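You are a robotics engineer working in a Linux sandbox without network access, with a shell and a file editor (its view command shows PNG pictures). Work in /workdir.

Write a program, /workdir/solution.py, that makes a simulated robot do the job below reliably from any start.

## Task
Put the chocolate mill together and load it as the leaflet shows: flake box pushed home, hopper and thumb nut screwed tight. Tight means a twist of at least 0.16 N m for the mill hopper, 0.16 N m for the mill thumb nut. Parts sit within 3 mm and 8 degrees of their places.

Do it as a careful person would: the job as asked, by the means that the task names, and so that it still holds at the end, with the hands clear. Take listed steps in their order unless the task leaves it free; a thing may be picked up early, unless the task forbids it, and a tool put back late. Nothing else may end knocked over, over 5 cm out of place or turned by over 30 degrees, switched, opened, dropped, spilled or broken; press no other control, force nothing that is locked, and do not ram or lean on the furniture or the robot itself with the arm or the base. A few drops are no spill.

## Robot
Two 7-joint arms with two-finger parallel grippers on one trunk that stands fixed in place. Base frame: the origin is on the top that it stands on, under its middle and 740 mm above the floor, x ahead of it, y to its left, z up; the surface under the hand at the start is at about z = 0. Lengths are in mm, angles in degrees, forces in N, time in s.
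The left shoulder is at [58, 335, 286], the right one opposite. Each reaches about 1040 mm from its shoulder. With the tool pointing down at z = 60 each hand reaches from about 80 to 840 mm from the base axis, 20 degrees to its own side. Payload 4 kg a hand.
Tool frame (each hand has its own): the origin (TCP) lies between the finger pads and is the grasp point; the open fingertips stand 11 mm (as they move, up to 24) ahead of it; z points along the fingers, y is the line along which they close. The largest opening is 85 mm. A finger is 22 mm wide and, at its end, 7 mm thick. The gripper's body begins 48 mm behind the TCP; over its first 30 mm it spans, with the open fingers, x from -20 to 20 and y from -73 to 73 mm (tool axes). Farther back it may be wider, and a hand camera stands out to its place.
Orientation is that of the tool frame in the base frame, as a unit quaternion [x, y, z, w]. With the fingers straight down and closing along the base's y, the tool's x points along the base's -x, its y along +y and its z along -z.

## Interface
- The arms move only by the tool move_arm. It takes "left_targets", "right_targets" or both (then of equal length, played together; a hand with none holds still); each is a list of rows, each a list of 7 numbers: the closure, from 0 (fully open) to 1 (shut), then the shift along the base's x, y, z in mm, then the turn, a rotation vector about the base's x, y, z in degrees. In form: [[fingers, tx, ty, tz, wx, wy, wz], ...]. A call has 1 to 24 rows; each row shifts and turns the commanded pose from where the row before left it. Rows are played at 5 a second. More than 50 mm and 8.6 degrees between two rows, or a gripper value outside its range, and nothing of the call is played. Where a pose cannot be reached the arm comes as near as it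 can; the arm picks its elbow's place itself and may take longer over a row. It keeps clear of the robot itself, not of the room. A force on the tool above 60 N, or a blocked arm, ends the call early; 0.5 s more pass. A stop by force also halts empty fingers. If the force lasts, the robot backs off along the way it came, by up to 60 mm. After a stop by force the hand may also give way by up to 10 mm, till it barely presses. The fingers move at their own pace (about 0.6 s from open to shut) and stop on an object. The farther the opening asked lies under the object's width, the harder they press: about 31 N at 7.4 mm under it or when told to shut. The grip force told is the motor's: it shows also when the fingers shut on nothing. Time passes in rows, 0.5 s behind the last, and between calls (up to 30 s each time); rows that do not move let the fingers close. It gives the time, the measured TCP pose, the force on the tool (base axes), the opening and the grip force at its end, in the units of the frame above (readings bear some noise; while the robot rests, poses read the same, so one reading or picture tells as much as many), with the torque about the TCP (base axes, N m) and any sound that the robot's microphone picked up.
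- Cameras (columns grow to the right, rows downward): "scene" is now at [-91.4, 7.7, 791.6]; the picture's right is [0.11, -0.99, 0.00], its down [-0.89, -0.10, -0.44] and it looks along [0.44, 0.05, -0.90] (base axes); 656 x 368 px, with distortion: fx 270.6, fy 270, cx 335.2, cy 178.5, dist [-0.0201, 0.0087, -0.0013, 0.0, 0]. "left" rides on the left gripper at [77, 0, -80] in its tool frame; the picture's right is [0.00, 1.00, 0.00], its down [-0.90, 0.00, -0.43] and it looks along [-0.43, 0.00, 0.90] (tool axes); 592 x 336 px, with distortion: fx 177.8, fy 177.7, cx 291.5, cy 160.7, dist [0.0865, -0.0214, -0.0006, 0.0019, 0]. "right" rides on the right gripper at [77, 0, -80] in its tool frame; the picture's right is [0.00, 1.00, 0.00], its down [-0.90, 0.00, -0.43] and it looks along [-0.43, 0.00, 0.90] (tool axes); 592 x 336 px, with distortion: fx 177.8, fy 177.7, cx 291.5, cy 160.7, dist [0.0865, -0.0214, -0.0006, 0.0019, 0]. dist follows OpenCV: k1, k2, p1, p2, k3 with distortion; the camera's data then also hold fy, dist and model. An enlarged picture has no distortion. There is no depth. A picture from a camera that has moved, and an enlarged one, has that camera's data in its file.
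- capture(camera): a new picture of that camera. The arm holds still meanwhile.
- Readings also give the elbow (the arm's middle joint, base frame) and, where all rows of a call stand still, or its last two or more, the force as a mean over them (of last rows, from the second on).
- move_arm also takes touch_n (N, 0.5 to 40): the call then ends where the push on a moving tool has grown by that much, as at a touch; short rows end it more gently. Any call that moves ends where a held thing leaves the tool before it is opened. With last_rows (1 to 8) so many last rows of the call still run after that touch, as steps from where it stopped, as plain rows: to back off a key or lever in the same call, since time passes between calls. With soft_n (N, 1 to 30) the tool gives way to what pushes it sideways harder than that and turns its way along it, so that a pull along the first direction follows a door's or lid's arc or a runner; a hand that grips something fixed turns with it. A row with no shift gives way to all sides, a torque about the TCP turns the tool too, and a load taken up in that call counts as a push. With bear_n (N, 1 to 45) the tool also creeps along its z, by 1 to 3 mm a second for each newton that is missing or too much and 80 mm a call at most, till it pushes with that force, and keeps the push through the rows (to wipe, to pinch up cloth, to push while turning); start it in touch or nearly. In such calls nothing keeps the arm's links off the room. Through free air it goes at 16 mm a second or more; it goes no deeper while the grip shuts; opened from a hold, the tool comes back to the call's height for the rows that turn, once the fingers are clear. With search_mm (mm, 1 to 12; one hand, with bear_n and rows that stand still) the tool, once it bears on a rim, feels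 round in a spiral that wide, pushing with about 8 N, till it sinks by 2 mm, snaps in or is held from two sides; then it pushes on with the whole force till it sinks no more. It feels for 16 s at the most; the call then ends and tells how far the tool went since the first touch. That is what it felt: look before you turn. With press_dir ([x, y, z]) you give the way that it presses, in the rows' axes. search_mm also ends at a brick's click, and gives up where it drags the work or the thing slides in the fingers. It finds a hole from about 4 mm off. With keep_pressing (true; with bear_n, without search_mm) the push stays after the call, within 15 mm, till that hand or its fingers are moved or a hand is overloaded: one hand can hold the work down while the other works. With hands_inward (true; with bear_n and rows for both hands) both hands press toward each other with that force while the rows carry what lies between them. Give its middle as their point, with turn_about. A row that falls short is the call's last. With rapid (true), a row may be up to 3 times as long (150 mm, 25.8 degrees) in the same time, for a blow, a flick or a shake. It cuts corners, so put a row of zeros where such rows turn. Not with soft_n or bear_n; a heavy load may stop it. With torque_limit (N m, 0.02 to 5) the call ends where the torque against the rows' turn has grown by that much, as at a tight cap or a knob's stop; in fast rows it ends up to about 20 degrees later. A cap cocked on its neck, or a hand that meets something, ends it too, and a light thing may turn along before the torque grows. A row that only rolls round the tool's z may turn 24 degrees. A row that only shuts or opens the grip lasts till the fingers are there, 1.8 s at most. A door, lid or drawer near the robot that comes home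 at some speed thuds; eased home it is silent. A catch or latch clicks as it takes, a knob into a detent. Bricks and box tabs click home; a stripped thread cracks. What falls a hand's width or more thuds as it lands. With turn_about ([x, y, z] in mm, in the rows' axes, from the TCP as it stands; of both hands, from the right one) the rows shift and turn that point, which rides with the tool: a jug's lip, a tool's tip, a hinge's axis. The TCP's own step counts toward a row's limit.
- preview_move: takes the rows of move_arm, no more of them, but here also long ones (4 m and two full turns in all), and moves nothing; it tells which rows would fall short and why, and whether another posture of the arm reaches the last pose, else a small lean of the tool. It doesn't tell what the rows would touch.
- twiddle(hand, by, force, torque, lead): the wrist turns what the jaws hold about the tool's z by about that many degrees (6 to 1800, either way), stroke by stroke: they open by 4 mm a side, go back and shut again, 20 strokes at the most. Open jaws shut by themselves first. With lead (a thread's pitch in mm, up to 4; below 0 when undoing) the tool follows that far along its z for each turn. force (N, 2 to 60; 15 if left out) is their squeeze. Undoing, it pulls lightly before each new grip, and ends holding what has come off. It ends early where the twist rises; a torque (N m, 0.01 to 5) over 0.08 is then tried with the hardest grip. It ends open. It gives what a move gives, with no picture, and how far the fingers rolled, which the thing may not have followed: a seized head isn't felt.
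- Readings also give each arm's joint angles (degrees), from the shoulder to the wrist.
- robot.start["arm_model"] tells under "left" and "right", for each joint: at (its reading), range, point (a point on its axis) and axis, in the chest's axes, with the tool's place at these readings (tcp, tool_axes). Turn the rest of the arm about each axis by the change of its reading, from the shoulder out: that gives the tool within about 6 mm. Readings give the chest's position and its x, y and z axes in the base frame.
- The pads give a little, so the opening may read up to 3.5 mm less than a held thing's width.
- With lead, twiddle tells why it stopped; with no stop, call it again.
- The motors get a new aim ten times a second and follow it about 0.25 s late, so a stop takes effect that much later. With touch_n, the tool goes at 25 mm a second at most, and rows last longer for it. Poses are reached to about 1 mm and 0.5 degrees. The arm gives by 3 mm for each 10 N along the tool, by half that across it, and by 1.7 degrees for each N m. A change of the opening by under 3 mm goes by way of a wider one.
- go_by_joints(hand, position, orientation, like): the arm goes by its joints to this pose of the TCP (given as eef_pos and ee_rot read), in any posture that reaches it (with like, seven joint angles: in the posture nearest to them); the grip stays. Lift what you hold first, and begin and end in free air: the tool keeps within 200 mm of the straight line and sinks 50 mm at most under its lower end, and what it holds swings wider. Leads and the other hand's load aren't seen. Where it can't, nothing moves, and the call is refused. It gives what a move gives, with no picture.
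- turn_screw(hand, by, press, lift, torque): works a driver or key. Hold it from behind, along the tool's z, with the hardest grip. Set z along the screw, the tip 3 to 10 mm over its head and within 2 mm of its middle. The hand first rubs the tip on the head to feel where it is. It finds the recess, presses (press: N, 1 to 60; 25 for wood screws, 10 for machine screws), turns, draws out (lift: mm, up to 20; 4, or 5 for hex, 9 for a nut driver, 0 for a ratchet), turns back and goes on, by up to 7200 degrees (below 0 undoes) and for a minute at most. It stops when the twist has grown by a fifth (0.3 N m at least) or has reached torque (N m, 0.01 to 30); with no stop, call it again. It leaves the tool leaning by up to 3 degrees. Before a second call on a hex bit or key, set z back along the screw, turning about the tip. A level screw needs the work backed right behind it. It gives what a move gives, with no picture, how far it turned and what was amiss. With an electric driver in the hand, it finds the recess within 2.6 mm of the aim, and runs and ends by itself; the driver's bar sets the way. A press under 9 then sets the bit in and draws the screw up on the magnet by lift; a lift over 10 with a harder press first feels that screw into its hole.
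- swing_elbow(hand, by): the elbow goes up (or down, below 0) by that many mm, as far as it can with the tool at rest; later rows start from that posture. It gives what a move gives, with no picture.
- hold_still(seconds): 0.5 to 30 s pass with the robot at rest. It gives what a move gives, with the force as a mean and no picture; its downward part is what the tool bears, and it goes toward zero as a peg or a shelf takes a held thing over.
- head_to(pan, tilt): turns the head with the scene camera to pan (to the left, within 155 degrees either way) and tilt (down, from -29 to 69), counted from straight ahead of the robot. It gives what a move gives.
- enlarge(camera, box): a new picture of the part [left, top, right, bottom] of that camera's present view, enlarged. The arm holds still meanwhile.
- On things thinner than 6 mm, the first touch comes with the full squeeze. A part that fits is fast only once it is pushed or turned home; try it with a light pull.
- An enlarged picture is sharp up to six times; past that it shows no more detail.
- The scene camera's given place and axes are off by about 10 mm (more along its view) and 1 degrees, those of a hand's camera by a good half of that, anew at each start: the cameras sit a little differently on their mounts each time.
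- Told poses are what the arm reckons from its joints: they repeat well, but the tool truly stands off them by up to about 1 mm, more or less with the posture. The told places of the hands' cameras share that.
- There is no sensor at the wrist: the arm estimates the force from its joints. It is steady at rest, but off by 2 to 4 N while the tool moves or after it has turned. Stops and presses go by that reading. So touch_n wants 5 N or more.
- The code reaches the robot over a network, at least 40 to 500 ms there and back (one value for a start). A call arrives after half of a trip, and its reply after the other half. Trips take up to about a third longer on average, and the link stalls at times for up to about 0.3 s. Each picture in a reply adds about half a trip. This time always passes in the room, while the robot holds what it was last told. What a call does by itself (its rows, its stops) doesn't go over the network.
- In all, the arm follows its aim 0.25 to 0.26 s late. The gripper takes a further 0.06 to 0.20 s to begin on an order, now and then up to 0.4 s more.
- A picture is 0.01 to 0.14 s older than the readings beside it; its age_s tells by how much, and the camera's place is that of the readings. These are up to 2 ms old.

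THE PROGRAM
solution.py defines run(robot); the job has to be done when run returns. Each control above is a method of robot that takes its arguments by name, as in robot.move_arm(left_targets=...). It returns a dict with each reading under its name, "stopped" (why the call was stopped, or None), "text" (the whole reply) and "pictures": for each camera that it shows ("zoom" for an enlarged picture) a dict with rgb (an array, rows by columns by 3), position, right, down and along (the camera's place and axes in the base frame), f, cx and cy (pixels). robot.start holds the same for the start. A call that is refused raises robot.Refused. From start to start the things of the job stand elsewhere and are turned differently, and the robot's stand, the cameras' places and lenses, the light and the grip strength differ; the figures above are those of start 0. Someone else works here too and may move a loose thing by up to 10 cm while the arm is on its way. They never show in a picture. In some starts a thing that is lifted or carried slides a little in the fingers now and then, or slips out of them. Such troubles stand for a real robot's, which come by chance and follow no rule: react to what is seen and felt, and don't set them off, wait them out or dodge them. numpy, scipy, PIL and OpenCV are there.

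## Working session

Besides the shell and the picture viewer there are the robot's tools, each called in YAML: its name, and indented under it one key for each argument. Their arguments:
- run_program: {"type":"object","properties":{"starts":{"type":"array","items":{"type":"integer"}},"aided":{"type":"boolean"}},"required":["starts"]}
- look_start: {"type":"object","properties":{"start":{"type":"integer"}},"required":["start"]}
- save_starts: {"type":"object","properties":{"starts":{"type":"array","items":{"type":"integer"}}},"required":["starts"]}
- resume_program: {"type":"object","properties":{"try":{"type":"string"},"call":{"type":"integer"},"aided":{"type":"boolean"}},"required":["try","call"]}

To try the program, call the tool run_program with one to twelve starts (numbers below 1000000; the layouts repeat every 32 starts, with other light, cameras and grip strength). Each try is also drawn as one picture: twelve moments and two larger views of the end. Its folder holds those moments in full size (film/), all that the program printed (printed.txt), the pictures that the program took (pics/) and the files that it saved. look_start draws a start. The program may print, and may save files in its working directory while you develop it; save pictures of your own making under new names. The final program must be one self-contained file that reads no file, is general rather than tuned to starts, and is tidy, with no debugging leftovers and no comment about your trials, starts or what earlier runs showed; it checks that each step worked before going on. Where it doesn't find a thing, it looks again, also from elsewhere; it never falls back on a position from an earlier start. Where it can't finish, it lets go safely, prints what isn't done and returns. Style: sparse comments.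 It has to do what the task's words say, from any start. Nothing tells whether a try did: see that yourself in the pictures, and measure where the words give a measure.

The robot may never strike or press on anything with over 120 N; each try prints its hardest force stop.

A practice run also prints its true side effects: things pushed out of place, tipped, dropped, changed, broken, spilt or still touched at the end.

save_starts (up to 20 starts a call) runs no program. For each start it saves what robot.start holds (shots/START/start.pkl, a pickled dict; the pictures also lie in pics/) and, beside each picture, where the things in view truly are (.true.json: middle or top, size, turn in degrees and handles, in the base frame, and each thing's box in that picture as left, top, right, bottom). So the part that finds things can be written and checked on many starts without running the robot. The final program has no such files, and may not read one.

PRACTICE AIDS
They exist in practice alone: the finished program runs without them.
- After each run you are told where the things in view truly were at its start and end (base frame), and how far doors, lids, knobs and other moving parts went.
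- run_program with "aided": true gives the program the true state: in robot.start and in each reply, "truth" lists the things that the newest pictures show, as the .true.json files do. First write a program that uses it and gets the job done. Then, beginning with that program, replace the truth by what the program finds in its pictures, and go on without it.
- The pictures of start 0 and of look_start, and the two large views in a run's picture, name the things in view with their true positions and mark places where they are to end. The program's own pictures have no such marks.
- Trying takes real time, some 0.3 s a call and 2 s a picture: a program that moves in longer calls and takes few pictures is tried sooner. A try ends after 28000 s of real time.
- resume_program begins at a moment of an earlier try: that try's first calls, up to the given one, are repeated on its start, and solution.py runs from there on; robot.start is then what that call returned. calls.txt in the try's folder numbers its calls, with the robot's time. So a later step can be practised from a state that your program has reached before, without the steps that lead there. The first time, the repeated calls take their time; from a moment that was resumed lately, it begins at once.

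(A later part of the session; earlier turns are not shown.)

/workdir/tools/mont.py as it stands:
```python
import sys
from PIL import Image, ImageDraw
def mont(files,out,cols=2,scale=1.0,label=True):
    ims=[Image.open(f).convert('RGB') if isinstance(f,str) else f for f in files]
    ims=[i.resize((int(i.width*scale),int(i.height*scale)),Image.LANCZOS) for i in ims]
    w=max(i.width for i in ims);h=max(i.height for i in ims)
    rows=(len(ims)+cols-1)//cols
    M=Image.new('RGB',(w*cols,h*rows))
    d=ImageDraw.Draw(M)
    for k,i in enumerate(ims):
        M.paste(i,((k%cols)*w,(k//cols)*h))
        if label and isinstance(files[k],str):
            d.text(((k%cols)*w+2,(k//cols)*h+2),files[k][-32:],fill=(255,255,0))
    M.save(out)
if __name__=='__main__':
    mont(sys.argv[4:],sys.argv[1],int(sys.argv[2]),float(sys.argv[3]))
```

```bash
cd /workdir && cat src/e_find.py && cat tools/lib.py
```

```text
# ---------------------------------------------------------------- finding things

def edge_maps(view):
    """For eight directions, how clearly an edge runs across it at each pixel."""
    dx, dy = (cv2.Sobel(view.tones, cv2.CV_32F, *order, scale=0.25) for order in ((1, 0), (0, 1)))
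    xx, xy, yy = (dx * dx).sum(-1), (dx * dy).sum(-1), (dy * dy).sum(-1)
    floor = max(0.04 ** 2, 6 * float(np.percentile(xx + yy, 30)))
    maps = []
    for angle in np.arange(8) * np.pi / 8:
        cos, sin = float(np.cos(angle)), float(np.sin(angle))
        power = cos * cos * xx + 2 * cos * sin * xy + sin * sin * yy
        clear = cv2.GaussianBlur(power / (power + floor) * (power / (xx + yy + 1e-9)) ** 3, (0, 0), 0.8)
        maps.append(clear - 0.5 * cv2.GaussianBlur(clear, (0, 0), 4))
    return maps


def turnings(thing):
    """The ways it may stand: upright, or leaning on an edge."""
    spins = [turn(Z * spin) for spin in np.arange(0, thing.period or 1, 7.5 if thing.period == 360 else 22.5)]
    if thing.seat is None:
        return spins
    leans = ([turn(axis * 11) for axis in (X, -X, Y, -Y)] if thing.period == 360 else
             [turn(apply(turn(Z * way), X * lean)) for lean in (14, 29) for way in range(0, 360, 40)])
    return [spin @ lean for spin in spins for lean in [np.eye(4), *leans]]


def tumbles(thing):
    """The ways it may lie after a fall."""
    spins = [turn(Z * spin) for spin in range(0, 360, 8)]
    return [turning @ rest for rest in thing.rests for turning in (turnings(thing) if rest is DOWN else spins)]


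def levelled(frame):
    """The frame with its z set upright."""
    return nudged(frame, 0, unit(np.cross(frame[:3, 2], Z)) * angle_between(frame[:3, 2], Z))


def grounded(frame):
    """The frame set flat on the table."""
    return shift(*frame[:2, 3], 0) @ turn(Z * heading(frame[:3, 0]))


def settle(shape, frame, view):
    """Slides a pose along the line of sight till it rests on the table or a board, and fits it there."""
    flat = angle_between(frame[:3, 2], Z) < 3.2
    for blur in (0.8, 0.5, 0.35):
        frame = levelled(frame) if flat else frame
        foot, sight = apply(frame, shape.skin)[:, 2].min(), apply(frame, shape.middle) - view.frame[:3, 3]
        if foot < BOARD.high[2] + 5:
            frame = nudged(frame, sight / sight[2] * (BOARD.high[2] * (foot > BOARD.middle[2]) - foot))
        frame = fit(shape, frame, view, [blur], (5, 5, 0.03, *[0.01 if flat else 3] * 2, 5))
    return frame


def painted(shape, frame, eye):
    """Some of the points that show from the eye, for each paint."""
    found = {}
    for paint in sorted(set(shape.paints) - {""}):
        points = shape.skin[shape.paints == paint]
        points = points[::len(points) // 45 | 1]
        points = points[shape.shows(points, apply(inverse(frame), eye))]
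        if len(points) > 3:
            found[paint] = apply(frame, points + 0.12 * (points.mean(0) - points))
    return found


def paint_match(shape, frame, view):
    shares = []
    for paint, points in painted(shape, frame, view.frame[:3, 3]).items():
        points = points[view.covers(points)]
        if len(points) > 3:
            shares.append(likeness(view.sample(view.project(points), view.colours), paint).mean())
    return float(np.mean(shares)) if shares else 0.0


class Sighting:
    """How well a picture bears out a posed shape: from 0 to 1 by its edges, and in all as quality."""

    def __init__(self, shape, frame, view):
        trace = Trace(shape, frame, view, 4)
        self.frame, self.share, self.edges, self.quality, self.merit = frame, trace.share, 0.0, 0.0, -np.inf
        if len(trace.points):
            apart = (trace.pixels[:, None] - trace.pixels) / trace.scale
            same_line = ((length(apart) < 5) & (np.abs((apart * trace.across).sum(-1)) < 1.2)
                         & (np.abs(trace.across @ trace.across.T) > 0.7))
            extent = 1 / same_line.sum(1)
            self.edges = float(np.average(trace.match(np.zeros(len(extent)), 0.6)[1], weights=extent))
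            self.quality = self.edges * min(1, 0.2 + 1.6 * paint_match(shape, frame, view)) * min(1, trace.share / 0.6)
            # Of two poses that fit equally well, the one that explains more edges has more merit.
            self.merit = (self.quality - 0.4) * extent.sum()


def best_of(sightings):
    return max(sightings, key=lambda sighting: sighting.merit)


def search(thing, view, near, reach, turns, ground=4.0, keep=6):
    """The best sighting of the thing within reach of a point."""
    shape, eye = thing.shape, view.frame[:3, 3]
    small = view.around(near, reach + shape.radius, 34 / shape.radius)
    paints = sorted(set(shape.paints) - {""})
    span = int(reach * small.scale(near)) + 1
    maps = np.pad(np.array(edge_maps(small) + [likeness(small.colours, paint) for paint in paints], np.float32),
                  ((0, 0), (2 * span, 2 * span), (2 * span, 2 * span)))
    windows = np.lib.stride_tricks.sliding_window_view(maps, (2 * span + 1,) * 2, axis=(1, 2))

    def tally(layers, pixels):
        column, row = np.clip(np.round(pixels).astype(int) + span, 0, small.size + 2 * span - 1).T
        return windows[layers, row, column].mean(0)

    guesses = []
    for turning in turns:
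        centred = turning @ pose(-shape.middle)
        height = ground - apply(centred, shape.skin[::3])[:, 2].min()
        frame = pose(small.point_at(small.project(near), height)) @ centred
        points, directions = shape.edges(apply(inverse(frame), eye), 2)
        pixels = small.project(apply(frame, points))
        along = small.project(apply(frame, points + directions)) - pixels
        score = tally(np.round(np.arctan2(along[:, 0], -along[:, 1]) * 8 / np.pi).astype(int) % 8, pixels)
        for paint, spots in painted(shape, frame, eye).items():
            score = score + 0.25 / len(paints) * tally(8 + paints.index(paint), small.project(spots))
        row, column = np.unravel_index(score.argmax(), score.shape)
        middle = small.point_at(small.project(near) + (column - span, row - span), height)
        guesses.append((score.max(), pose(middle) @ centred))
    guesses.sort(key=lambda guess: -guess[0])
    coarse = shape.radius / 22
    give = (30, 30, 8, *((8, 8, 10) if thing.seat is not None else (1, 1, 10)))
    fits = [fit(shape, frame, view, (coarse, coarse, 0.6 * coarse, 0.8, 0.5), give) for _, frame in guesses[:keep]]
    return best_of(Sighting(shape, frame, view) for frame in fits)


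def search_again(thing, view, reach):
    """The best sighting of the thing near its known place, turned as it was."""
    return search(thing, view, thing.middle, reach, [pose(rotation=thing.frame[:3, :3])], max(thing.foot, 0))


def hints(thing, view):
    """Pixels where the thing's paint gathers; steel also has to be dotted with holes."""
    scale = view.scale(view.point_at(view.size / 2, 0))
    size = min(12.0, thing.shape.radius / 3) if thing.period != 360 or thing.seat is None else 6.0
    clue = likeness(cv2.GaussianBlur(view.colours, (0, 0), 1.0), thing.paint)
    if thing.paint == "steel":
        kernel = cv2.getStructuringElement(cv2.MORPH_ELLIPSE, (2 * int(2 * scale + 1) + 1,) * 2)
        clue = clue * np.clip(cv2.morphologyEx(view.tones[..., 0], cv2.MORPH_BLACKHAT, kernel) * 12 - 0.3, 0.1, 4)
    clue = cv2.GaussianBlur(clue, (0, 0), max(1.0, size * scale))
    clue = clue + np.linspace(0, 1e-3, clue.size).reshape(clue.shape)  # breaks ties
    rows, columns = np.nonzero((clue == ndimage.maximum_filter(clue, int(40 * scale) | 1)) & (clue > 0.12))
    order = np.argsort(-clue[rows, columns])
    return list(zip(columns[order], rows[order]))


class Plan:
    """The table from above: where wood shows, and where something grey."""

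    CELL = 5.0

    def __init__(self, views):
        self.views = views
        xs, ys = np.arange(-150, 1100, self.CELL), np.arange(-1000, 1000, self.CELL)
        self.points = np.stack(np.meshgrid(xs, ys, [0.0], indexing="ij"), -1)[:, :, 0]
        seen = np.array([view.covers(self.points.reshape(-1, 3)).reshape(len(xs), len(ys)) for view in views])
        colours = np.array([view.sample(view.project(self.points), view.colours) for view in views])
        self.wood, self.grey = (np.float32(likeness(colours, paint) * seen).max(0) for paint in ("wood", "grey"))

    def view_of(self, shape, frame):
        return max(self.views, key=lambda view: view.covers(apply(frame, shape.skin)).mean())

    def walls(self, skews):
        """The table's right, left and far edges, as outward normals and offsets."""
        wood = ndimage.binary_opening(cv2.blur(self.wood, (3, 3)) > 0.6, iterations=2)
        spots, offsets = self.points[wood & (self.points[..., 0] > 0)], np.arange(200, 1100, self.CELL)
        unlikely = (np.maximum(np.abs(offsets + offsets[:, None] - TABLE_WIDTH) - 30, 0) / 8) ** 2

        def ending(points, normal):
            counts = np.histogram(points @ normal, np.arange(180, 1160, self.CELL))[0]
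            sums = np.convolve(counts, np.ones(4), "valid")
            return (sums[:-9] - sums[5:-4] - 2 * sums[9:])[:len(offsets)]

        found = []
        for skew in skews:
            ahead, left, _ = turn(Z * skew)[:3, :3].T
            sides = ending(spots, -left)[:, None] + ending(spots, left) - unlikely
            to_right, to_left = offsets[list(np.unravel_index(sides.argmax(), sides.shape))]
            far = ending(spots[(spots @ left < to_left) & (spots @ left > -to_right)], ahead)
            walls = [(-left, to_right), (left, to_left), (ahead, offsets[far.argmax()])]
            found.append((sides.max() + far.max(), walls))
        return max(found, key=lambda entry: entry[0])[1]

    def find(self, patches, spins, allowed):
        """Where grey (weight above zero) and wooden patches fit best: the score and the pose."""
        half = int(np.abs([patch[:4] for patch in patches]).max() * 1.42 / self.CELL)
        steps = np.arange(-half, half + 1) * self.CELL
        grid = np.stack(np.meshgrid(steps, steps, [0.0], indexing="ij"), -1)[:, :, 0]
        best = (-1.0, None)
        for spin in spins:
            x, y, _ = np.moveaxis(apply(turn(Z * -spin), grid), -1, 0)
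            masks = [(x > x0) & (x <= x1) & (y > y0) & (y <= y1) for x0, x1, y0, y1, _ in patches]
            kernel = sum(mask * patch[4] / mask.sum() for mask, patch in zip(masks, patches))
            score = cv2.filter2D(self.grey - self.wood, -1, np.float32(kernel), borderType=cv2.BORDER_CONSTANT)
            cell = np.unravel_index(np.where(allowed, score, -1).argmax(), score.shape)
            if score[cell] > best[0]:
                best = (score[cell], pose(self.points[cell]) @ turn(Z * spin))
        return best

    def leaflet(self, walls):
        inside = np.min([offset - self.points @ normal for normal, offset in walls], 0)
        patches = [(0, 70, -205, 205, 0.4), (-30, 0, -210, 210, -0.3),
                   (0, 50, 230, 270, -0.15), (0, 50, -270, -230, -0.15)]
        frame = self.find(patches, heading(walls[2][0]) + np.arange(-20, 21, 2), inside > 100)[1] @ LEAFLET_LEAN
        return fit(LEAFLET, frame, self.view_of(LEAFLET, frame), (12, 8, 5, 3), (20, 20, 0.5, 0.2, 0.2, 3))

    def fixtures(self):
        """The walls and the leaflet. The far wall is the one before which the leaflet stands."""
        skew, found = heading(self.walls(np.arange(-60, 60, 0.5))[2][0]), []
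        for way in (skew + more for more in (0, -90, 90) if abs(skew + more) < 100):
            walls = self.walls([way])
            leaflet = self.leaflet(walls)
            view = self.view_of(LEAFLET, leaflet)
            score = (0.3 + Sighting(LEAFLET, leaflet, view).edges) * paint_match(LEAFLET, leaflet, view)
            found.append((score - abs(way) / 900, walls, leaflet))
        return max(found, key=lambda entry: entry[0])[1:]

    def boards(self, allowed):
        patches = [(-100, 100, -100, 100, 0.6), (100, 120, -100, 100, -0.1), (-120, -100, -100, 100, -0.1),
                   (-100, 100, 100, 120, -0.1), (-100, 100, -120, -100, -0.1)]
        found = []
        while len(found) < 4:
            score, board = self.find(patches, range(0, 90, 3), allowed)
            if score < 0.33:
                break
            found.append(fit(BOARD, board, self.view_of(BOARD, board), (6, 4, 2.5, 2), (10, 10, 0.5, 0.2, 0.2, 3)))
            allowed = allowed & (length(self.points - board[:3, 3]) > 195)
        return found


import pickle,sys,glob,json,time,os
sys.path.insert(0,'/workdir/tools')
from mont import *
for _f in sorted(glob.glob('/workdir/src/*.py')): exec(compile(open(_f).read(),_f,'exec'))
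np.set_printoptions(precision=2,suppress=True,linewidth=170)
def draw(view,items,k=1,col=(0,255,255),d0=0.4):
    im=cv2.resize(view.rgb,None,fx=k,fy=k,interpolation=cv2.INTER_CUBIC)
    for sh,T in items:
        p,d=sh.edges(apply(inverse(T),view.frame[:3,3]))
        ok=view.covers(apply(T,p)); p,d=p[ok],d[ok]
        a=(view.project(apply(T,p-d0*d))+0.5)*k-0.5;b=(view.project(apply(T,p+d0*d))+0.5)*k-0.5
        for u,v in zip(a,b): cv2.line(im,tuple((u*16).astype(int).tolist()),tuple((v*16).astype(int).tolist()),col,1,cv2.LINE_AA,4)
    return Image.fromarray(im)
def shot(s):
    st=pickle.load(open(f'/workdir/shots/{s}/start.pkl','rb')); d={}
    for f in glob.glob(f'/workdir/shots/{s}/pics/*.true.json'):
        for t in json.load(open(f))['things']: d[t['name']]=t
    return st,d
TRUE={'base':'chocolate mill base','flake box':'mill flake box','grating disc':'grating disc','hopper':'mill hopper','chocolate wheel':'white chocolate wheel','press plate':'mill press plate','crank':'mill crank','thumb nut':'mill thumb nut'}
def true_frame(th,t): return pose(t['centre'])@turn(Z*t['yaw'])@pose(-th.shape.middle)
class Fake:
    class Refused(Exception): pass
    def __init__(s,st): s.start=st
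def world(st):
    r=Fake(st); rd=dict(st); arms=[Arm(r,h,rd) for h in('left','right')]; room=Room(arms,[make_base(),*make_parts()]); return room,Eyes(r,room)
QUIET=False
def note(*a):
    if not QUIET: print(*(f'{v:.2f}' if isinstance(v,float) else v for v in a))
def P(T): return 'None' if T is None else f"{T[:3,3]} yaw {heading(T[:3,0]):.1f} tilt {angle_between(T[:3,2],Z):.1f}"
def keep(*a,**k): pass
def load(run):
    return pickle.load(open(glob.glob(f'/workdir/runs/*{run}/log.pkl')[0],'rb'))
def truth_at(L,i=None,first=False):
    d={}
    for l in L[:None if i is None else i+1]:
        for t in (l.get('reply') or {}).get('truth') or []:
            if not first or t['name'] not in d: d[t['name']]=t
    return d
def kept(L,tag=None,name=None):
    """yields (entry, view with occlusion, thing)"""
    w=Worker(Fake(L[0]['reply'])); th={t.name:t for t in w.room.things}
    for e in L:
        if e['kind']=='call': w.arms[0].readings.update(e['reply'])
        if e['kind']=='keep' and tag in (None,e['tag']) and name in (None,e['name']):
            c=L[e['pic']]; cam=c['args']['camera']; arm={'left':w.arms[0],'right':w.arms[1]}.get(cam)
            if arm: arm.wood=e['wood']
            v=w.eyes.view(list(c['reply']['pictures'].values())[0],arm); v.frame=e['cam']; e['camera']=cam
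            yield e,v,th[e['name']]
def label(im,text):
    ImageDraw.Draw(im).text((3,3),text,fill=(255,0,0),font_size=14); return im
def crop(v,sh,F,size=330,items=None,margin=1.0):
    m=apply(F,sh.middle); k=size/(2*margin*sh.radius*v.scale(m)); im=draw(v,[(sh,F)] if items is None else items,k); c=v.project(m)*k
    return im.crop((int(c[0]-size/2),int(c[1]-size/2),int(c[0]+size/2),int(c[1]+size/2)))
```

```bash
cd /workdir && cat src/i_job.py
```

```text
# ---------------------------------------------------------------- handling

HOVER, OVERVIEW, ABOVE_TABLE, ABOVE_SPINDLE = 50, 150, 30, SPINDLE_TIP + 9
PLAY, RELEASE, STEEPEST = 13, 9, 78


def facing(point, way):
    """The tool pointing down at a point, its camera toward that heading."""
    return pose(point) @ turn(Z * way) @ DOWN


def backed(tool, distance):
    return tool @ shift(0, 0, -distance)


def lean(tool):
    return angle_between(tool[:3, 2], -Z)


def awkwardness(arm, tool):
    return (posture(arm.shoulder, tool)[6] / 90) ** 2 + lean(tool) / 15 + length(tool[:3, 3] - arm.shoulder) / 120


class Worker:
    """Finds things, picks them up and puts them down.

    A way is a list of poses for a part, and a placing yields the ways that suit an arm and its hold on the part.
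    """

    def __init__(self, robot):
        readings = dict(robot.start)
        self.arms = [Arm(robot, side, readings) for side in ("left", "right")]
        self.base, self.parts = make_base(), make_parts()
        self.room = Room(self.arms, [self.base, *self.parts])
        self.eyes = Eyes(robot, self.room)
        # The arm and grip now in use, and the blame that each has earned with the present part.
        self.using, self.blame = [], collections.Counter()
        self.vain_searches = 0

    def get_ready(self):
        room, eyes, base = self.room, self.eyes, self.base
        eyes.map_table()
        for arm in self.arms:
            arm.rest = room.resting_posture(arm)
        self.park_arms()
        wide = eyes.turn_head(0.4 * heading(room.table_spots(40, 60).mean(0)), 64)
        eyes.map_table()
        note("walls", [round(w[1]) for w in room.walls], [b[:2, 3] for b in room.boards])  #D
        for arm in self.arms:
            eyes.learn_wood(arm)
        if not eyes.find(base, [wide]):
            self.look_for([base])
        for arm in self.arms:
            self.calibrate(arm)
            room.park(arm)
        eyes.align_head(base)
        eyes.map_table()

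    def park_arms(self):
        for arm in sorted(self.arms, key=lambda arm: -abs(arm.tool[1, 3])):
            self.room.park(arm)

    def bring(self, arm, tool, onward=()):
        self.room.park(self.room.other(arm))
        self.room.travel(arm, tool, onward)

    def bring_to_any(self, choices):
        """Takes a hand to the first of these poses that it can get to; gives its arm, or None."""
        room = self.room
        clear = ((arm, tool) for arm, tool in choices if room.hand_gap(tool, 85) > 12 and room.reaches(arm, [tool]))
        for arm, tool in itertools.islice(clear, 5):
            try:
                arm.opening = arm.opening if arm.load else 85.0
                self.bring(arm, tool)
                return arm
            except NoWay:
                continue
        return None

    def calibrate(self, arm):
        """Finds how the camera sits on the hand, by looking at the base from three sides."""
        base, sightings = self.base, []
        outward = heading(base.frame[:3, 3] - arm.shoulder)
        for roll, back, height in ((0, 90, 280), (-80, 0, 200), (80, 0, 200), (40, 30, 240), (-40, 30, 240)):
            ways = sorted(range(-150, 151, 10), key=lambda way: abs(way - roll))
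            self.bring_to_any((arm, facing(apply(base.frame, Z * height), outward + way) @ shift(-back * side, 0, 0))
                              for side in (1, -1, 0) for way in ways)
            view = self.eyes.close_up(apply(base.frame, (0, -22, 45)), 125, arm)
            frame = search_again(base, view, 45).frame
            frame = fit(base.shape, frame, view, (3, 2, 1.5, 1, 0.6, 0.4), (30, 30, 30, 3, 3, 5))
            note("calib", arm.side, P(frame), Sighting(base.shape, frame, view).quality); keep("calib", base, view, found=frame, tool=arm.tool, side=arm.side)  #D
            if Sighting(base.shape, frame, view).edges > SURE:
                base.frame = grounded(frame)
                sightings.append((arm.tool, view, frame))
            if len(sightings) == 3:
                frame, mount, miss = reconcile(base.shape, sightings, arm.mount)
                note("mount", arm.side, difference(MOUNT, mount), P(frame), miss)  #D
                if miss < 1:
                    base.frame, arm.mount = frame, mount
                    return
                del sightings[0]
        base.lose()
        raise Setback(f"the {arm.side} camera can't make out the base")

    def look_for(self, things):
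        """Looks where they were last seen, then from afar, then from close above each part of the table."""
        def all_found(views, arm):
            missing = sorted((thing for thing in things if thing.frame is None), key=lambda thing: -thing.shape.radius)
            return all([self.eyes.find(thing, views, arm) for thing in missing])

        def found_at(spot):
            arm = self.bring_to_any(self.vantages(spot))
            return arm and all_found([self.eyes.close_up(spot, 160, arm)], arm)

        if any(found_at(thing.last_seen * (1, 1, 0)) for thing in things if thing.last_seen is not None):
            return
        self.park_arms()
        if any(all_found(self.eyes.tiles(arm), arm) for arm in (None, *self.arms)):
            return
        if not any(found_at(spot) for spot in self.eyes.places_to_search()):
            self.vain_searches += 1
            raise Setback("not found: " + ", ".join(thing.name for thing in things if thing.frame is None))

    def vantages(self, spot):
        """Arms and poses from which a hand's camera looks down on a spot, the handiest first."""
        choices = [(awkwardness(arm, tool) + abs(aside) / 40, arm, tool)
                   for way in range(0, 360, 30) for aside in (0, -110, 110, -220, 220) for height in (230, 300)
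                   for tool in [facing(spot + Z * height, way) @ shift(-55, aside, 0)] for arm in self.arms]
        return [choice[1:] for choice in sorted(choices, key=lambda choice: choice[0])]

    def way_in(self, part, tool, width):
        """How much wider than the part the fingers can open on their way in, and the room that is then left."""
        for play in (PLAY, PLAY / 2):
            gap = min(self.room.hand_gap(backed(tool, back), width + play, ignore=[part]) for back in (0, 20, HOVER))
            if gap > 1.5:
                break
        return play, gap

    def plan_grip(self, part, frame, grips, placing, arms):
        """The handiest arm and grip with which the part can be both taken from that pose and placed."""
        room, choices = self.room, []
        for grip in grips:
            tool = frame @ grip.frame
            if lean(tool) > STEEPEST or room.hand_gap(tool, grip.width, ignore=[part]) < 1.5:
                continue
            play, gap = self.way_in(part, tool, grip.width)
            for arm in arms if gap > 1.5 else ():
                cost = (awkwardness(arm, tool) + max(0, 15 - gap) / 2 + PLAY - play + grip.drawback
                        + 3 * self.blame[grip] + self.blame[arm])
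                choices.append((cost, arm, grip, tool))
        for _, arm, grip, tool in sorted(choices, key=lambda choice: choice[0]):
            if (room.reaches(arm, [tool, backed(tool, HOVER)]) and grip.suits(part.shape)
                    and any(placing(arm, part, inverse(grip.frame), grip.width))):
                return arm, grip
        return None, None

    def usable(self, arm, part, held, width, ways):
        """Of these ways, those that the arm can follow and let go at the end; the handiest first.

        Each gets a start so high that the part would be clear even if it had sagged.
        """
        room, grip = self.room, inverse(held)
        sag = part.sag(ways[0][0] @ grip, held, width)
        for way in sorted(ways, key=lambda way: awkwardness(arm, way[-1] @ grip)):
            way = [nudged(way[0], Z * sag), *way]
            tools = [frame @ grip for frame in way]
            away = backed(tools[-1], HOVER)
            states = [(tools[-1], width + RELEASE), (away, width + RELEASE)] + [(tool, width) for tool in tools]
            if (lean(away) < STEEPEST and room.reaches(arm, [*tools, away])
                    and all(room.hand_gap(*state, ignore=[part]) > 0 for state in states)):
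                yield way

    def look_over(self, arm, part, tool):
        """Inspects the part from above, with the hand turned about as in that pose."""
        tools = (nudged(pose(part.middle, tool[:3, :3]), 0, Z * roll) @ shift(aside, 0, -back)
                 for roll in (0, -45, 45, -90, 90) for back in (OVERVIEW, 100, 220) for aside in (0, -50, -100))
        if self.bring_to_any((arm, tool) for tool in tools):
            self.eyes.inspect(arm, part)

    def take(self, part, grips, placing):
        """Picks the part up so that it can be placed; gives the arm, or None if no grip allows both."""
        arm, grip = self.plan_grip(part, part.frame, grips, placing, self.arms)
        if not arm:
            return None
        self.using = [arm]
        self.look_over(arm, part, part.frame @ grip.frame)
        for _ in range(4):
            grip = self.plan_grip(part, part.frame, grips, placing, [arm])[1]
            if not grip:
                break
            tool, self.using = part.frame @ grip.frame, [arm, grip]
            note("GRIP", part.name, arm.side, grip.width, grip.drawback, P(tool))  #D
            arm.opening = min(85, grip.width + 40)
            self.bring(arm, backed(tool, HOVER), [tool])
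            self.eyes.measure(arm, part)
            if close(tool, part.frame @ grip.frame, 2.5, 3.5):
                self.grasp(arm, part, grip)
                self.lift(arm, part)
                return arm
        raise Mishap("it lies otherwise than it seemed")

    def grasp(self, arm, part, grip):
        tool = part.frame @ grip.frame
        arm.opening = opening = grip.width + self.way_in(part, tool, grip.width)[0]
        arm.go(backed(tool, HOVER - 12), 5)
        if arm.feel(tool) > 2.5:
            arm.go(backed(tool, HOVER), 10)
            raise Setback("the fingers met something on their way")
        arm.home_in(tool)
        arm.set_opening(0)
        if not -5 < arm.width - grip.width < 2.5:
            self.let_go(arm, opening)
            raise Setback("the fingers missed it")

    def lift(self, arm, part):
        tool, on_spindle = arm.tool, self.is_on_spindle(part)
        arm.load, arm.held, arm.firm = part, inverse(tool) @ part.frame, True
        rise = ABOVE_SPINDLE - part.foot if on_spindle else ABOVE_TABLE + part.sag(tool, arm.held, arm.width)
        lifts = (nudged(tool, Z * rise * share) for share in (1, 0.7, 0.4))
        goal = next((lift for lift in lifts if self.room.reaches(arm, [lift])), backed(tool, HOVER))
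        if not on_spindle:
            arm.go(goal, 15)
        elif arm.feel(goal) > 6:
            arm.feel(tool)
            self.let_go(arm)
            raise Setback("it is stuck on the spindle")

    def is_on_spindle(self, part):
        return length(apply(inverse(self.base.frame), part.frame[:3, 3])[:2]) < 22

    @staticmethod
    def let_go(arm, opening=0):
        arm.load = None
        arm.set_opening(max(opening, arm.width + RELEASE))
        arm.go(backed(arm.tool, HOVER), 15)

    def free_spots(self, part):
        """A few flat spots with room round them, well within reach and near the part."""
        room, radius = self.room, part.shape.radius
        spots = room.table_spots(20, 110)
        ring = np.array([apply(turn(Z * way), X * (radius + 10)) for way in range(0, 360, 20)])
        heights = room.ground(spots[:, None] + ring)
        spots = (spots + Z * heights[:, :1])[np.ptp(heights, axis=1) == 0]
        gaps = [thing.shape.depth(apply(inverse(thing.frame), spots + Z * 5)) for thing in room.besides(part)]
        gaps += [room.fixture_gap(spots) - 30, PASSAGE.depth(apply(inverse(self.base.frame), spots + Z * 30))]
        gap = np.min(gaps, 0) - radius
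        spans = np.array([length(spots[:, :2] - arm.shoulder[:2]) for arm in self.arms])
        cost = (np.maximum(70 - gap, 0) / 10 + np.maximum(330 - spans.min(0), 0) / 30
                + np.maximum(spans.max(0) - 600, 0) / 60 + length(spots - part.middle) / 150)
        chosen = []
        for spot in spots[gap > 15][np.argsort(cost[gap > 15])]:
            if len(chosen) < 6 and all(length(spot - other) > 90 for other in chosen):
                chosen.append(spot)
        return chosen

    def setting_down(self, part, rest, topple, drop, afterwards=None):
        """A placing that leaves the part, turned like rest, on a free spot from which it can be placed afterwards.

        Where the hand would meet the table, the part is let go leaning by up to topple, and up to drop mm high.
        """
        spots = self.free_spots(part)

        def standing(turning):
            centred = turning @ pose(-part.shape.middle)
            return pose(-Z * apply(centred, part.shape.skin)[:, 2].min()) @ centred

        @functools.cache
        def is_useful(number, spin):
            frame = pose(spots[number]) @ turn(Z * spin) @ standing(rest)
            return not afterwards or self.plan_grip(part, frame, part.grips, afterwards, self.arms)[0]

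        def release(held, width):
            pointing = (rest @ inverse(held))[:3, 2]
            for tilt in range(0, topple + 1, 10):
                frame = standing(turn(unit(np.cross(pointing, -Z)) * tilt) @ rest)
                above = max(0, 2 - apply(frame @ inverse(held), hand_model(round(width + RELEASE))[1])[:, 2].min(),
                            2 - apply(frame @ inverse(held), hand_model(round(width))[1])[:, 2].min())
                if above < drop and lean(frame @ inverse(held)) < STEEPEST:
                    return nudged(frame, Z * above)
            return None

        def placing(arm, _, held, width):
            frame = release(held, width)
            for number, spot in enumerate(() if frame is None else spots):
                ends = [pose(spot) @ turn(Z * spin) @ frame for spin in range(0, 360, 30)]
                for way in self.usable(arm, part, held, width, [[nudged(end, Z * ABOVE_TABLE), end] for end in ends]):
                    if is_useful(number, round(heading((way[-1] @ inverse(frame))[:3, 0])) % (part.period or 1)):
                        yield way
        return placing

    def set_out(self, arm, placing):
        """Takes the load to the start of a way; gives that way."""
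        for way in itertools.islice(placing(arm, arm.load, arm.held, arm.width), 16):
            tools = [frame @ inverse(arm.held) for frame in way]
            with contextlib.suppress(NoWay):
                self.bring(arm, tools[0], tools[1:])
                return way
        raise NoWay(f"the {arm.side} hand can't place it as it holds it")

    def carry(self, arm, placing):
        """Takes the load to the start of a way and sees that it is there; gives the rest of that way."""
        for _ in range(3):
            way = self.set_out(arm, placing)
            self.eyes.check_load(arm)
            if close(arm.load.frame, way[0], 4.5, 4.5):
                return way[1:]
        raise Setback("it keeps sliding in the fingers")

    def put_down(self, arm, placing):
        end = self.carry(arm, placing)[-1] @ inverse(arm.held)
        if arm.feel(nudged(end, Z * 10)) < 2.5:
            arm.feel(nudged(end, -Z), 2)
        self.let_go(arm)

    def put_away(self, arm):
        """Puts down what the hand holds, on whichever side it can."""
        part = arm.load
        for drop, rest in itertools.product((8, 20), (UPRIGHT, *part.rests, pose(rotation=part.frame[:3, :3]))):
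            with contextlib.suppress(NoWay):
                return self.put_down(arm, self.setting_down(part, rest, 30, drop))
        arm.feel(nudged(arm.tool, -Z * part.foot))
        self.let_go(arm)

    def rearrange(self, part, afterwards):
        """Stands the part up where it is easier to take, or turns it nearer to upright; tells whether it could."""
        tilt = angle_between(part.frame[:3, 2], Z)
        goals = [(UPRIGHT, 10, 3, afterwards), (UPRIGHT, 30, 10, afterwards), (UPRIGHT, 30, 10)]
        goals += [(rest, topple, 8) for topple in (10, 30) for rest in part.rests
                  if angle_between(rest[:3, 2], Z) < tilt - 20]
        if any(length((spot - part.middle)[:2]) > 50 for spot in self.free_spots(part)[:1]):
            goals.append((pose(rotation=part.frame[:3, :3]), 0, 8))
        for goal in [*goals, (UPRIGHT, 50, 10), (UPRIGHT, 70, 15)]:
            placing = self.setting_down(part, *goal)
            if arm := self.take(part, part.spare_grips, placing):
                self.put_down(arm, placing)
                return True
        return False
```

```bash
cd /workdir && cat src/j_fit.py
```

```text
# ---------------------------------------------------------------- the job

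# Twists in N m: where running a thread down ends, what counts as tight, and what tightening aims for.
SNUG, TIGHT, FIRM = 0.22, 0.28, 0.45
ATTEMPTS = 40


class Fitter(Worker):
    """Fits each part to the base."""

    def __init__(self, robot):
        super().__init__(robot)
        self.box, self.crank, self.tight = self.parts[0], self.parts[-2], []

    def mounting(self, arm, part, held, width):
        """The placing that brings a part to its seat.

        A thread has to lie along the tool's z, and only an arm that is well bent turns it without straying.
        """
        askew = angle_between(held[:3, 2], -Z)
        if part is self.box:
            steps = [shift(0, -90, DECK + 25), shift(0, -90, DECK + 0.7), shift(0, -part.slack, 0.7) @ part.seat]
        elif askew > 20 or part.thread and (askew > 4 or length(held[:2, 3]) > 2.5):
            return
        else:
            steps = [shift(0, 0, ABOVE_SPINDLE), shift(0, 0, part.slack + part.seat[2, 3])]
        spins = [turn(Z * spin) for spin in range(0, 360, part.period or 15)]
        ways = [[self.base.frame @ step @ spin for step in steps] for spin in spins]
        if not part.thread or posture(arm.shoulder, ways[0][-1] @ inverse(held))[3] > 50:
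            yield from self.usable(arm, part, held, width, ways)

    def line_up(self, arm):
        """Holds the part before its seat, as the hand's camera sees both; gives the tool's poses from there on."""
        base = self.base
        for _ in range(4):
            steps = inverse(base.frame) @ self.carry(arm, self.mounting) @ inverse(arm.held)
            if not arm.firm:
                raise Setback("it sits badly in the fingers")
            planned = base.frame
            self.eyes.measure_base(arm, base)
            note("LINE UP", arm.load.name, difference(planned, base.frame), "held", arm.held[:3, 3], angle_between(arm.held[:3, 2], -Z))  #D
            if close(planned, base.frame, 4, 4):
                arm.go(base.frame @ steps[0], 12)
                return base.frame @ steps
        raise Setback("the base keeps moving")

    def off_seat(self, part):
        """The part's place, counted from its seat along the base's axes."""
        return apply(inverse(self.base.frame), part.frame[:3, 3]) - part.seat[:3, 3]

    def is_within(self, part, limits):
        return bool((np.abs(self.off_seat(part)) < limits).all())

    def thread_on(self, arm):
        """Lowers the part over the spindle, till it rests or the hand can't follow."""
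        part = arm.load
        above, end = self.line_up(arm)
        part.seat = pose(part.seat[:3, 3]) @ turn(Z * heading((inverse(self.base.frame) @ end @ arm.held)[:3, 0]))
        arm.home_in(above)
        for searches in range(3):
            arm.feel(nudged(end, Z * (0 if part.slack else -2)), 3)
            note("LOWERED", part.name, self.off_seat(part) - Z * part.slack)  #D
            if self.off_seat(part)[2] < part.slack + (part.thread + 2.5 if part.thread else 5.5):
                return
            height = arm.tool[2, 3]
            if searches < 2:
                arm.play([np.zeros(6)] * 2, bear_n=8, search_mm=3, press_dir=[0, 0, -1])
            if arm.tool[2, 3] > height - 2:
                break
            end = nudged(arm.tool, Z * (end[2, 3] - arm.tool[2, 3]))
        arm.feel(above)
        raise Setback("it caught on its way down")

    def screw_tight(self, arm, part):
        """Runs the part in the fingers down its thread, nips it up and lets go."""
        start, opening, arm.load, stop = arm.tool, arm.width + RELEASE, None, None
        for _ in range(int(part.thread / part.lead / 2) + 2):
            stop = stop or arm.call("twiddle", hand=arm.side, by=900, force=25, torque=SNUG, lead=part.lead)["stopped"]
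        arm.set_opening(opening)
        arm.go(pose(arm.tool[:3, 3], start[:3, :3]), 5)
        twists = [0]
        while stop and "twist" in stop and len(twists) < 5 and twists[-1] < FIRM - 0.04:
            twists.append(self.nip_up(arm))
        if max(twists) > TIGHT:
            self.tight.append(part)
        arm.go(backed(arm.tool, HOVER), 15)

    @staticmethod
    def nip_up(arm):
        """Grips, turns on in small steps and opens again; gives the twist that was borne."""
        opening = arm.opening
        arm.set_opening(0)
        twists = [arm.twist]
        while len(twists) < 12 and twists[-1] - twists[0] < FIRM:
            arm.play([np.r_[0, 0, 0, Z * -1.2], np.zeros(6)])
            twists.append(arm.twist)
        arm.set_opening(opening)
        note("TWIST", np.array(twists) - arm.twist)  #D
        return max(twists) - max(twists[0], arm.twist)

    def screw_again(self, part):
        """Takes hold of a part that is already on its thread."""
        arm, grip = self.plan_grip(part, part.frame, part.grips, self.mounting, self.arms)
        if not arm:
            raise Setback("no hand can get at it")
        self.using = [arm, grip]
        self.bring(arm, backed(part.frame @ grip.frame, HOVER), [part.frame @ grip.frame])
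        self.grasp(arm, part, grip)
        self.screw_tight(arm, part)
        self.check_seat(arm, part)

    def slide_in(self, arm):
        above, before, inside = self.line_up(arm)
        if arm.feel(before) < 3:
            arm.home_in(before)
            left = arm.feel(inside, 3)
            if left < 10 or left < 25 and self.plan_knob_push(inverse(self.base.frame) @ self.box.frame):
                return
            arm.go(before, 10)
        arm.go(above, 10)
        raise Setback("it caught on its way in")

    def plan_push(self, start, end, pushed):
        """An arm and its poses to push with shut fingers between two points of the base's frame, or None."""
        room, choices = self.room, []
        for way, forward, sideways in itertools.product(range(0, 360, 30), (0, -15, 20), (0, 20, -20, 40, -40)):
            hand = turn(Y * sideways) @ turn(X * forward) @ facing((0, 0, 0), way)
            hand = hand @ shift(*-np.sign(hand[1, :2].round(1)) * (11, 7.5), 7 - fingertip(0))
            tools = [self.base.frame @ pose(point) @ hand for point in (start + (0, -8, 45), start - Y * 8, end)]
            choices += [(awkwardness(arm, tools[1]) + 2 * (way % 90 > 0) + 2 * (arm not in self.using)
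                         + 2 * self.blame[arm], arm, tools) for arm in self.arms]
        for _, arm, tools in sorted(choices, key=lambda choice: choice[0]):
            if room.reaches(arm, tools) and all(room.hand_gap(tool, 0, ignore=[pushed] * (tool is tools[-1])) > 3
                                                for tool in tools):
                return arm, tools
        return None

    def plan_knob_push(self, placed):
        knob = (0, BOX_KNOB_END, BOX_KNOB_HEIGHT)
        return self.plan_push(apply(placed, knob), apply(self.box.seat, knob), self.box)

    def push(self, plan, force):
        if not plan:
            raise Setback("no hand can get there to push")
        arm, (above, before, end) = plan
        inward, arm.opening, self.using = self.base.frame[:3, 1], 0, [arm]
        self.bring(arm, above, [before, end])
        if arm.feel(before) < 3:
            if not arm.go(nudged(end, inward * -6), 5, touch_n=force):
                arm.go(nudged(end, inward * 5), 1.5, touch_n=force)
            arm.go(nudged(arm.tool, inward * -8), 10)
        arm.go(nudged(arm.tool, Z * 45), 15)
        return arm

    def make_room(self):
        """Eases the base back a little if its drawer faces the robot too closely for a hand."""
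        box, base = self.box, self.base
        if self.plan_knob_push(shift(0, -box.slack, 0) @ box.seat) and any(
                any(self.mounting(arm, box, inverse(grip.frame), grip.width))
                for grip in box.grips if grip.drawback < 4 for arm in self.arms):
            return
        lintel, rear = np.array([0, HOUSING_FRONT, HOUSING_TOP - 10.0]), base.shape.skin[base.shape.skin[:, 1] > 20]
        for distance in (38, 22):
            goal = base.frame @ shift(0, distance + 5, 0)
            if self.room.thing_gap(apply(goal, rear), [base]) > 3:
                arm = self.push(self.plan_push(lintel, lintel + Y * distance, base), 30)
                base.frame = base.frame @ shift(0, distance, 0)
                return self.eyes.measure_base(self.look_down(arm, base) or arm, base)

    def look_down(self, arm, part, roll=0):
        """Takes a hand above the base, to where its camera sees the part's seat; gives its arm."""
        base = self.base
        if part is self.box:
            way, rolls = heading(-base.frame[:3, 1]), (0, 45, -45, 90, -90)
            points = [(0, -50, 200), (0, -100, 200), (0, -20, 200), (70, -90, 240), (-70, -90, 240)]
        else:
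            way, rolls = heading(arm.tool[:3, 0]), (0, 45, -45, 90, -90, 180)
            points = [(0, 0, SPINDLE_TIP + 65)]
        return self.bring_to_any((hand, facing(apply(base.frame, point), way + roll + more))
                                 for hand in (arm, self.room.other(arm)) for point in points for more in rolls
                                 if part is not self.box or point[1] - 77 * np.cos(np.radians(roll + more)) < -85)

    def check_seat(self, arm, part):
        """Looks whether the part is on its seat, or has stuck on its way there."""
        base, shape = self.base, part.shape
        outward, travel = (-Y, 70) if part is self.box else (Z, SPINDLE_TIP - part.seat[2, 3])
        # The crank droops on its square till the nut holds it down.
        droops, limits = ((0, 3, 6, 9), (2.5, 2.5, 6.5)) if part is self.crank else ((0,), (2.5, 2.5, 3))
        starts = [pose(outward * distance) @ part.seat @ turn(Y * droop)
                  for distance in np.arange(0, travel + 4, 4) for droop in droops]
        give = (*1 + 2 * abs(outward), *[1 + droops[-1] / 4] * 2, 8)
        for roll in (0, 60):
            arm = self.look_down(arm, part, roll) or arm
            self.eyes.measure_base(arm, base)
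            part.frame = base.frame @ part.seat
            view = self.eyes.look_at(arm, part, 15)
            best = max((Sighting(shape, fit(shape, base.frame @ start, view, (2, 1.2, 0.7, 0.4), give), view)
                        for start in starts), key=lambda sighting: sighting.edges)
            note("SEAT", part.name, difference(part.seat, inverse(base.frame) @ best.frame), best.edges); keep("seat", part, view, found=best.frame, others={t.name: t.frame for t in self.room.besides(part, 220)})  #D
            if part.thread and part not in self.tight:
                other = self.eyes.pin_down(part, view, part.middle, 10, part.foot)
                best = other if lean(other.frame) < 20 else best
            part.frame = best.frame if best.edges > SEATED else None
            if part.frame is not None:
                part.fitted = self.is_within(part, limits) and (not part.thread or part in self.tight)
                return
        raise Setback("it is not on its seat")

    def push_home(self):
        arm = self.push(self.plan_knob_push(inverse(self.base.frame) @ self.box.frame), TOUCH)
        self.box.frame = self.base.frame @ self.box.seat
        self.check_seat(arm, self.box)

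    def fit_part(self, arm, part):
        if part is self.box:
            self.slide_in(arm)
            self.let_go(arm)
            return self.push_home()
        self.thread_on(arm)
        if part.thread:
            self.screw_tight(arm, part)
        else:
            self.let_go(arm)
        part.frame = self.base.frame @ part.seat
        self.check_seat(arm, part)

    def obstacles(self):
        """The parts that lie where the box has to pass."""
        return [part for part in self.room.besides(self.box) if part.is_loose
                and PASSAGE.depth(apply(inverse(self.base.frame) @ part.frame, part.shape.skin)).min() < 0]

    def find_again(self, part):
        """What has got lost over the base may have fallen into its place."""
        if part.last_seen is not None and length((part.last_seen - self.base.middle)[:2]) < 90:
            with contextlib.suppress(Setback):
                return self.check_seat(min(self.arms, key=lambda arm: arm.tool[2, 3]), part)
        self.look_for([part])

    def advance(self, part):
        """Takes the next step that the part needs."""
        holder = next((arm for arm in self.arms if arm.load), None)
        if self.base.frame is None:
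            self.look_for([self.base])
        elif holder:
            trusted = holder.load is part and holder.firm and self.blame[self.using[-1]] < 2
            if trusted and any(self.mounting(holder, part, holder.held, holder.width)):
                self.fit_part(holder, part)
            else:
                self.put_away(holder)
        elif part.frame is None:
            self.find_again(part)
        elif lost := [other for other in self.parts if other.frame is None and other.last_seen is not None]:
            self.look_for(lost)
        elif part is self.box and any(self.rearrange(other, self.mounting) for other in self.obstacles()):
            return
        elif part is self.box and self.is_within(part, (4, 75, 4)):
            self.push_home()
        elif part.thread and self.is_within(part, (2, 2, part.thread + 1.2)):
            self.screw_again(part)
        elif self.blame.total() > 9 and self.rearrange(part, self.mounting):
            self.blame.clear()
        elif arm := self.take(part, part.grips, self.mounting):
            self.fit_part(arm, part)
        elif not any(self.rearrange(other, self.mounting) for other in [part, *self.room.besides(part, 100)]
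                     if other.is_loose):
            part.lose()
            raise Setback("no hand can get at it")

    def attempt(self, name, step, *arguments):
        """Runs a step, and tells whether it went without a setback."""
        try:
            step(*arguments)
            return True
        except Exception as trouble:
            print(f"{name}: {trouble}")
            note("SETBACK", name, trouble if isinstance(trouble, Setback) else "BUG " + _tb.format_exc())  #D
            self.blame.update(dict.fromkeys(self.using, getattr(trouble, "blame", 1)))
            self.room.elbow_play = 30
            return False

    def persist(self, name, step):
        return any(self.attempt(name, step) for _ in range(3))

    def install(self, part):
        self.using, self.blame, self.room.elbow_play = [], collections.Counter(), 15
        for _ in range(ATTEMPTS):
            if not part.fitted and self.vain_searches < 3:
                self.attempt(part.name, self.advance, part)
        return part.fitted

    def assemble(self):
        if not self.persist("getting ready", self.get_ready):
            return
        self.attempt("survey", self.look_for, self.parts)
        self.attempt("base", self.make_room)
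        for part in self.parts:
            if not self.install(part):
                return

    def stand_back(self):
        for arm in self.arms * 3:
            if arm.load:
                self.attempt(arm.load.name, self.put_away, arm)
        self.persist("standing back", self.park_arms)


def run(robot):
    fitter = Fitter(robot)
    fitter.assemble()
    fitter.stand_back()
    missing = [part.name for part in fitter.parts if not part.fitted]
    print("Not fitted: " + ", ".join(missing) if missing else "The mill is assembled and loaded.")
```

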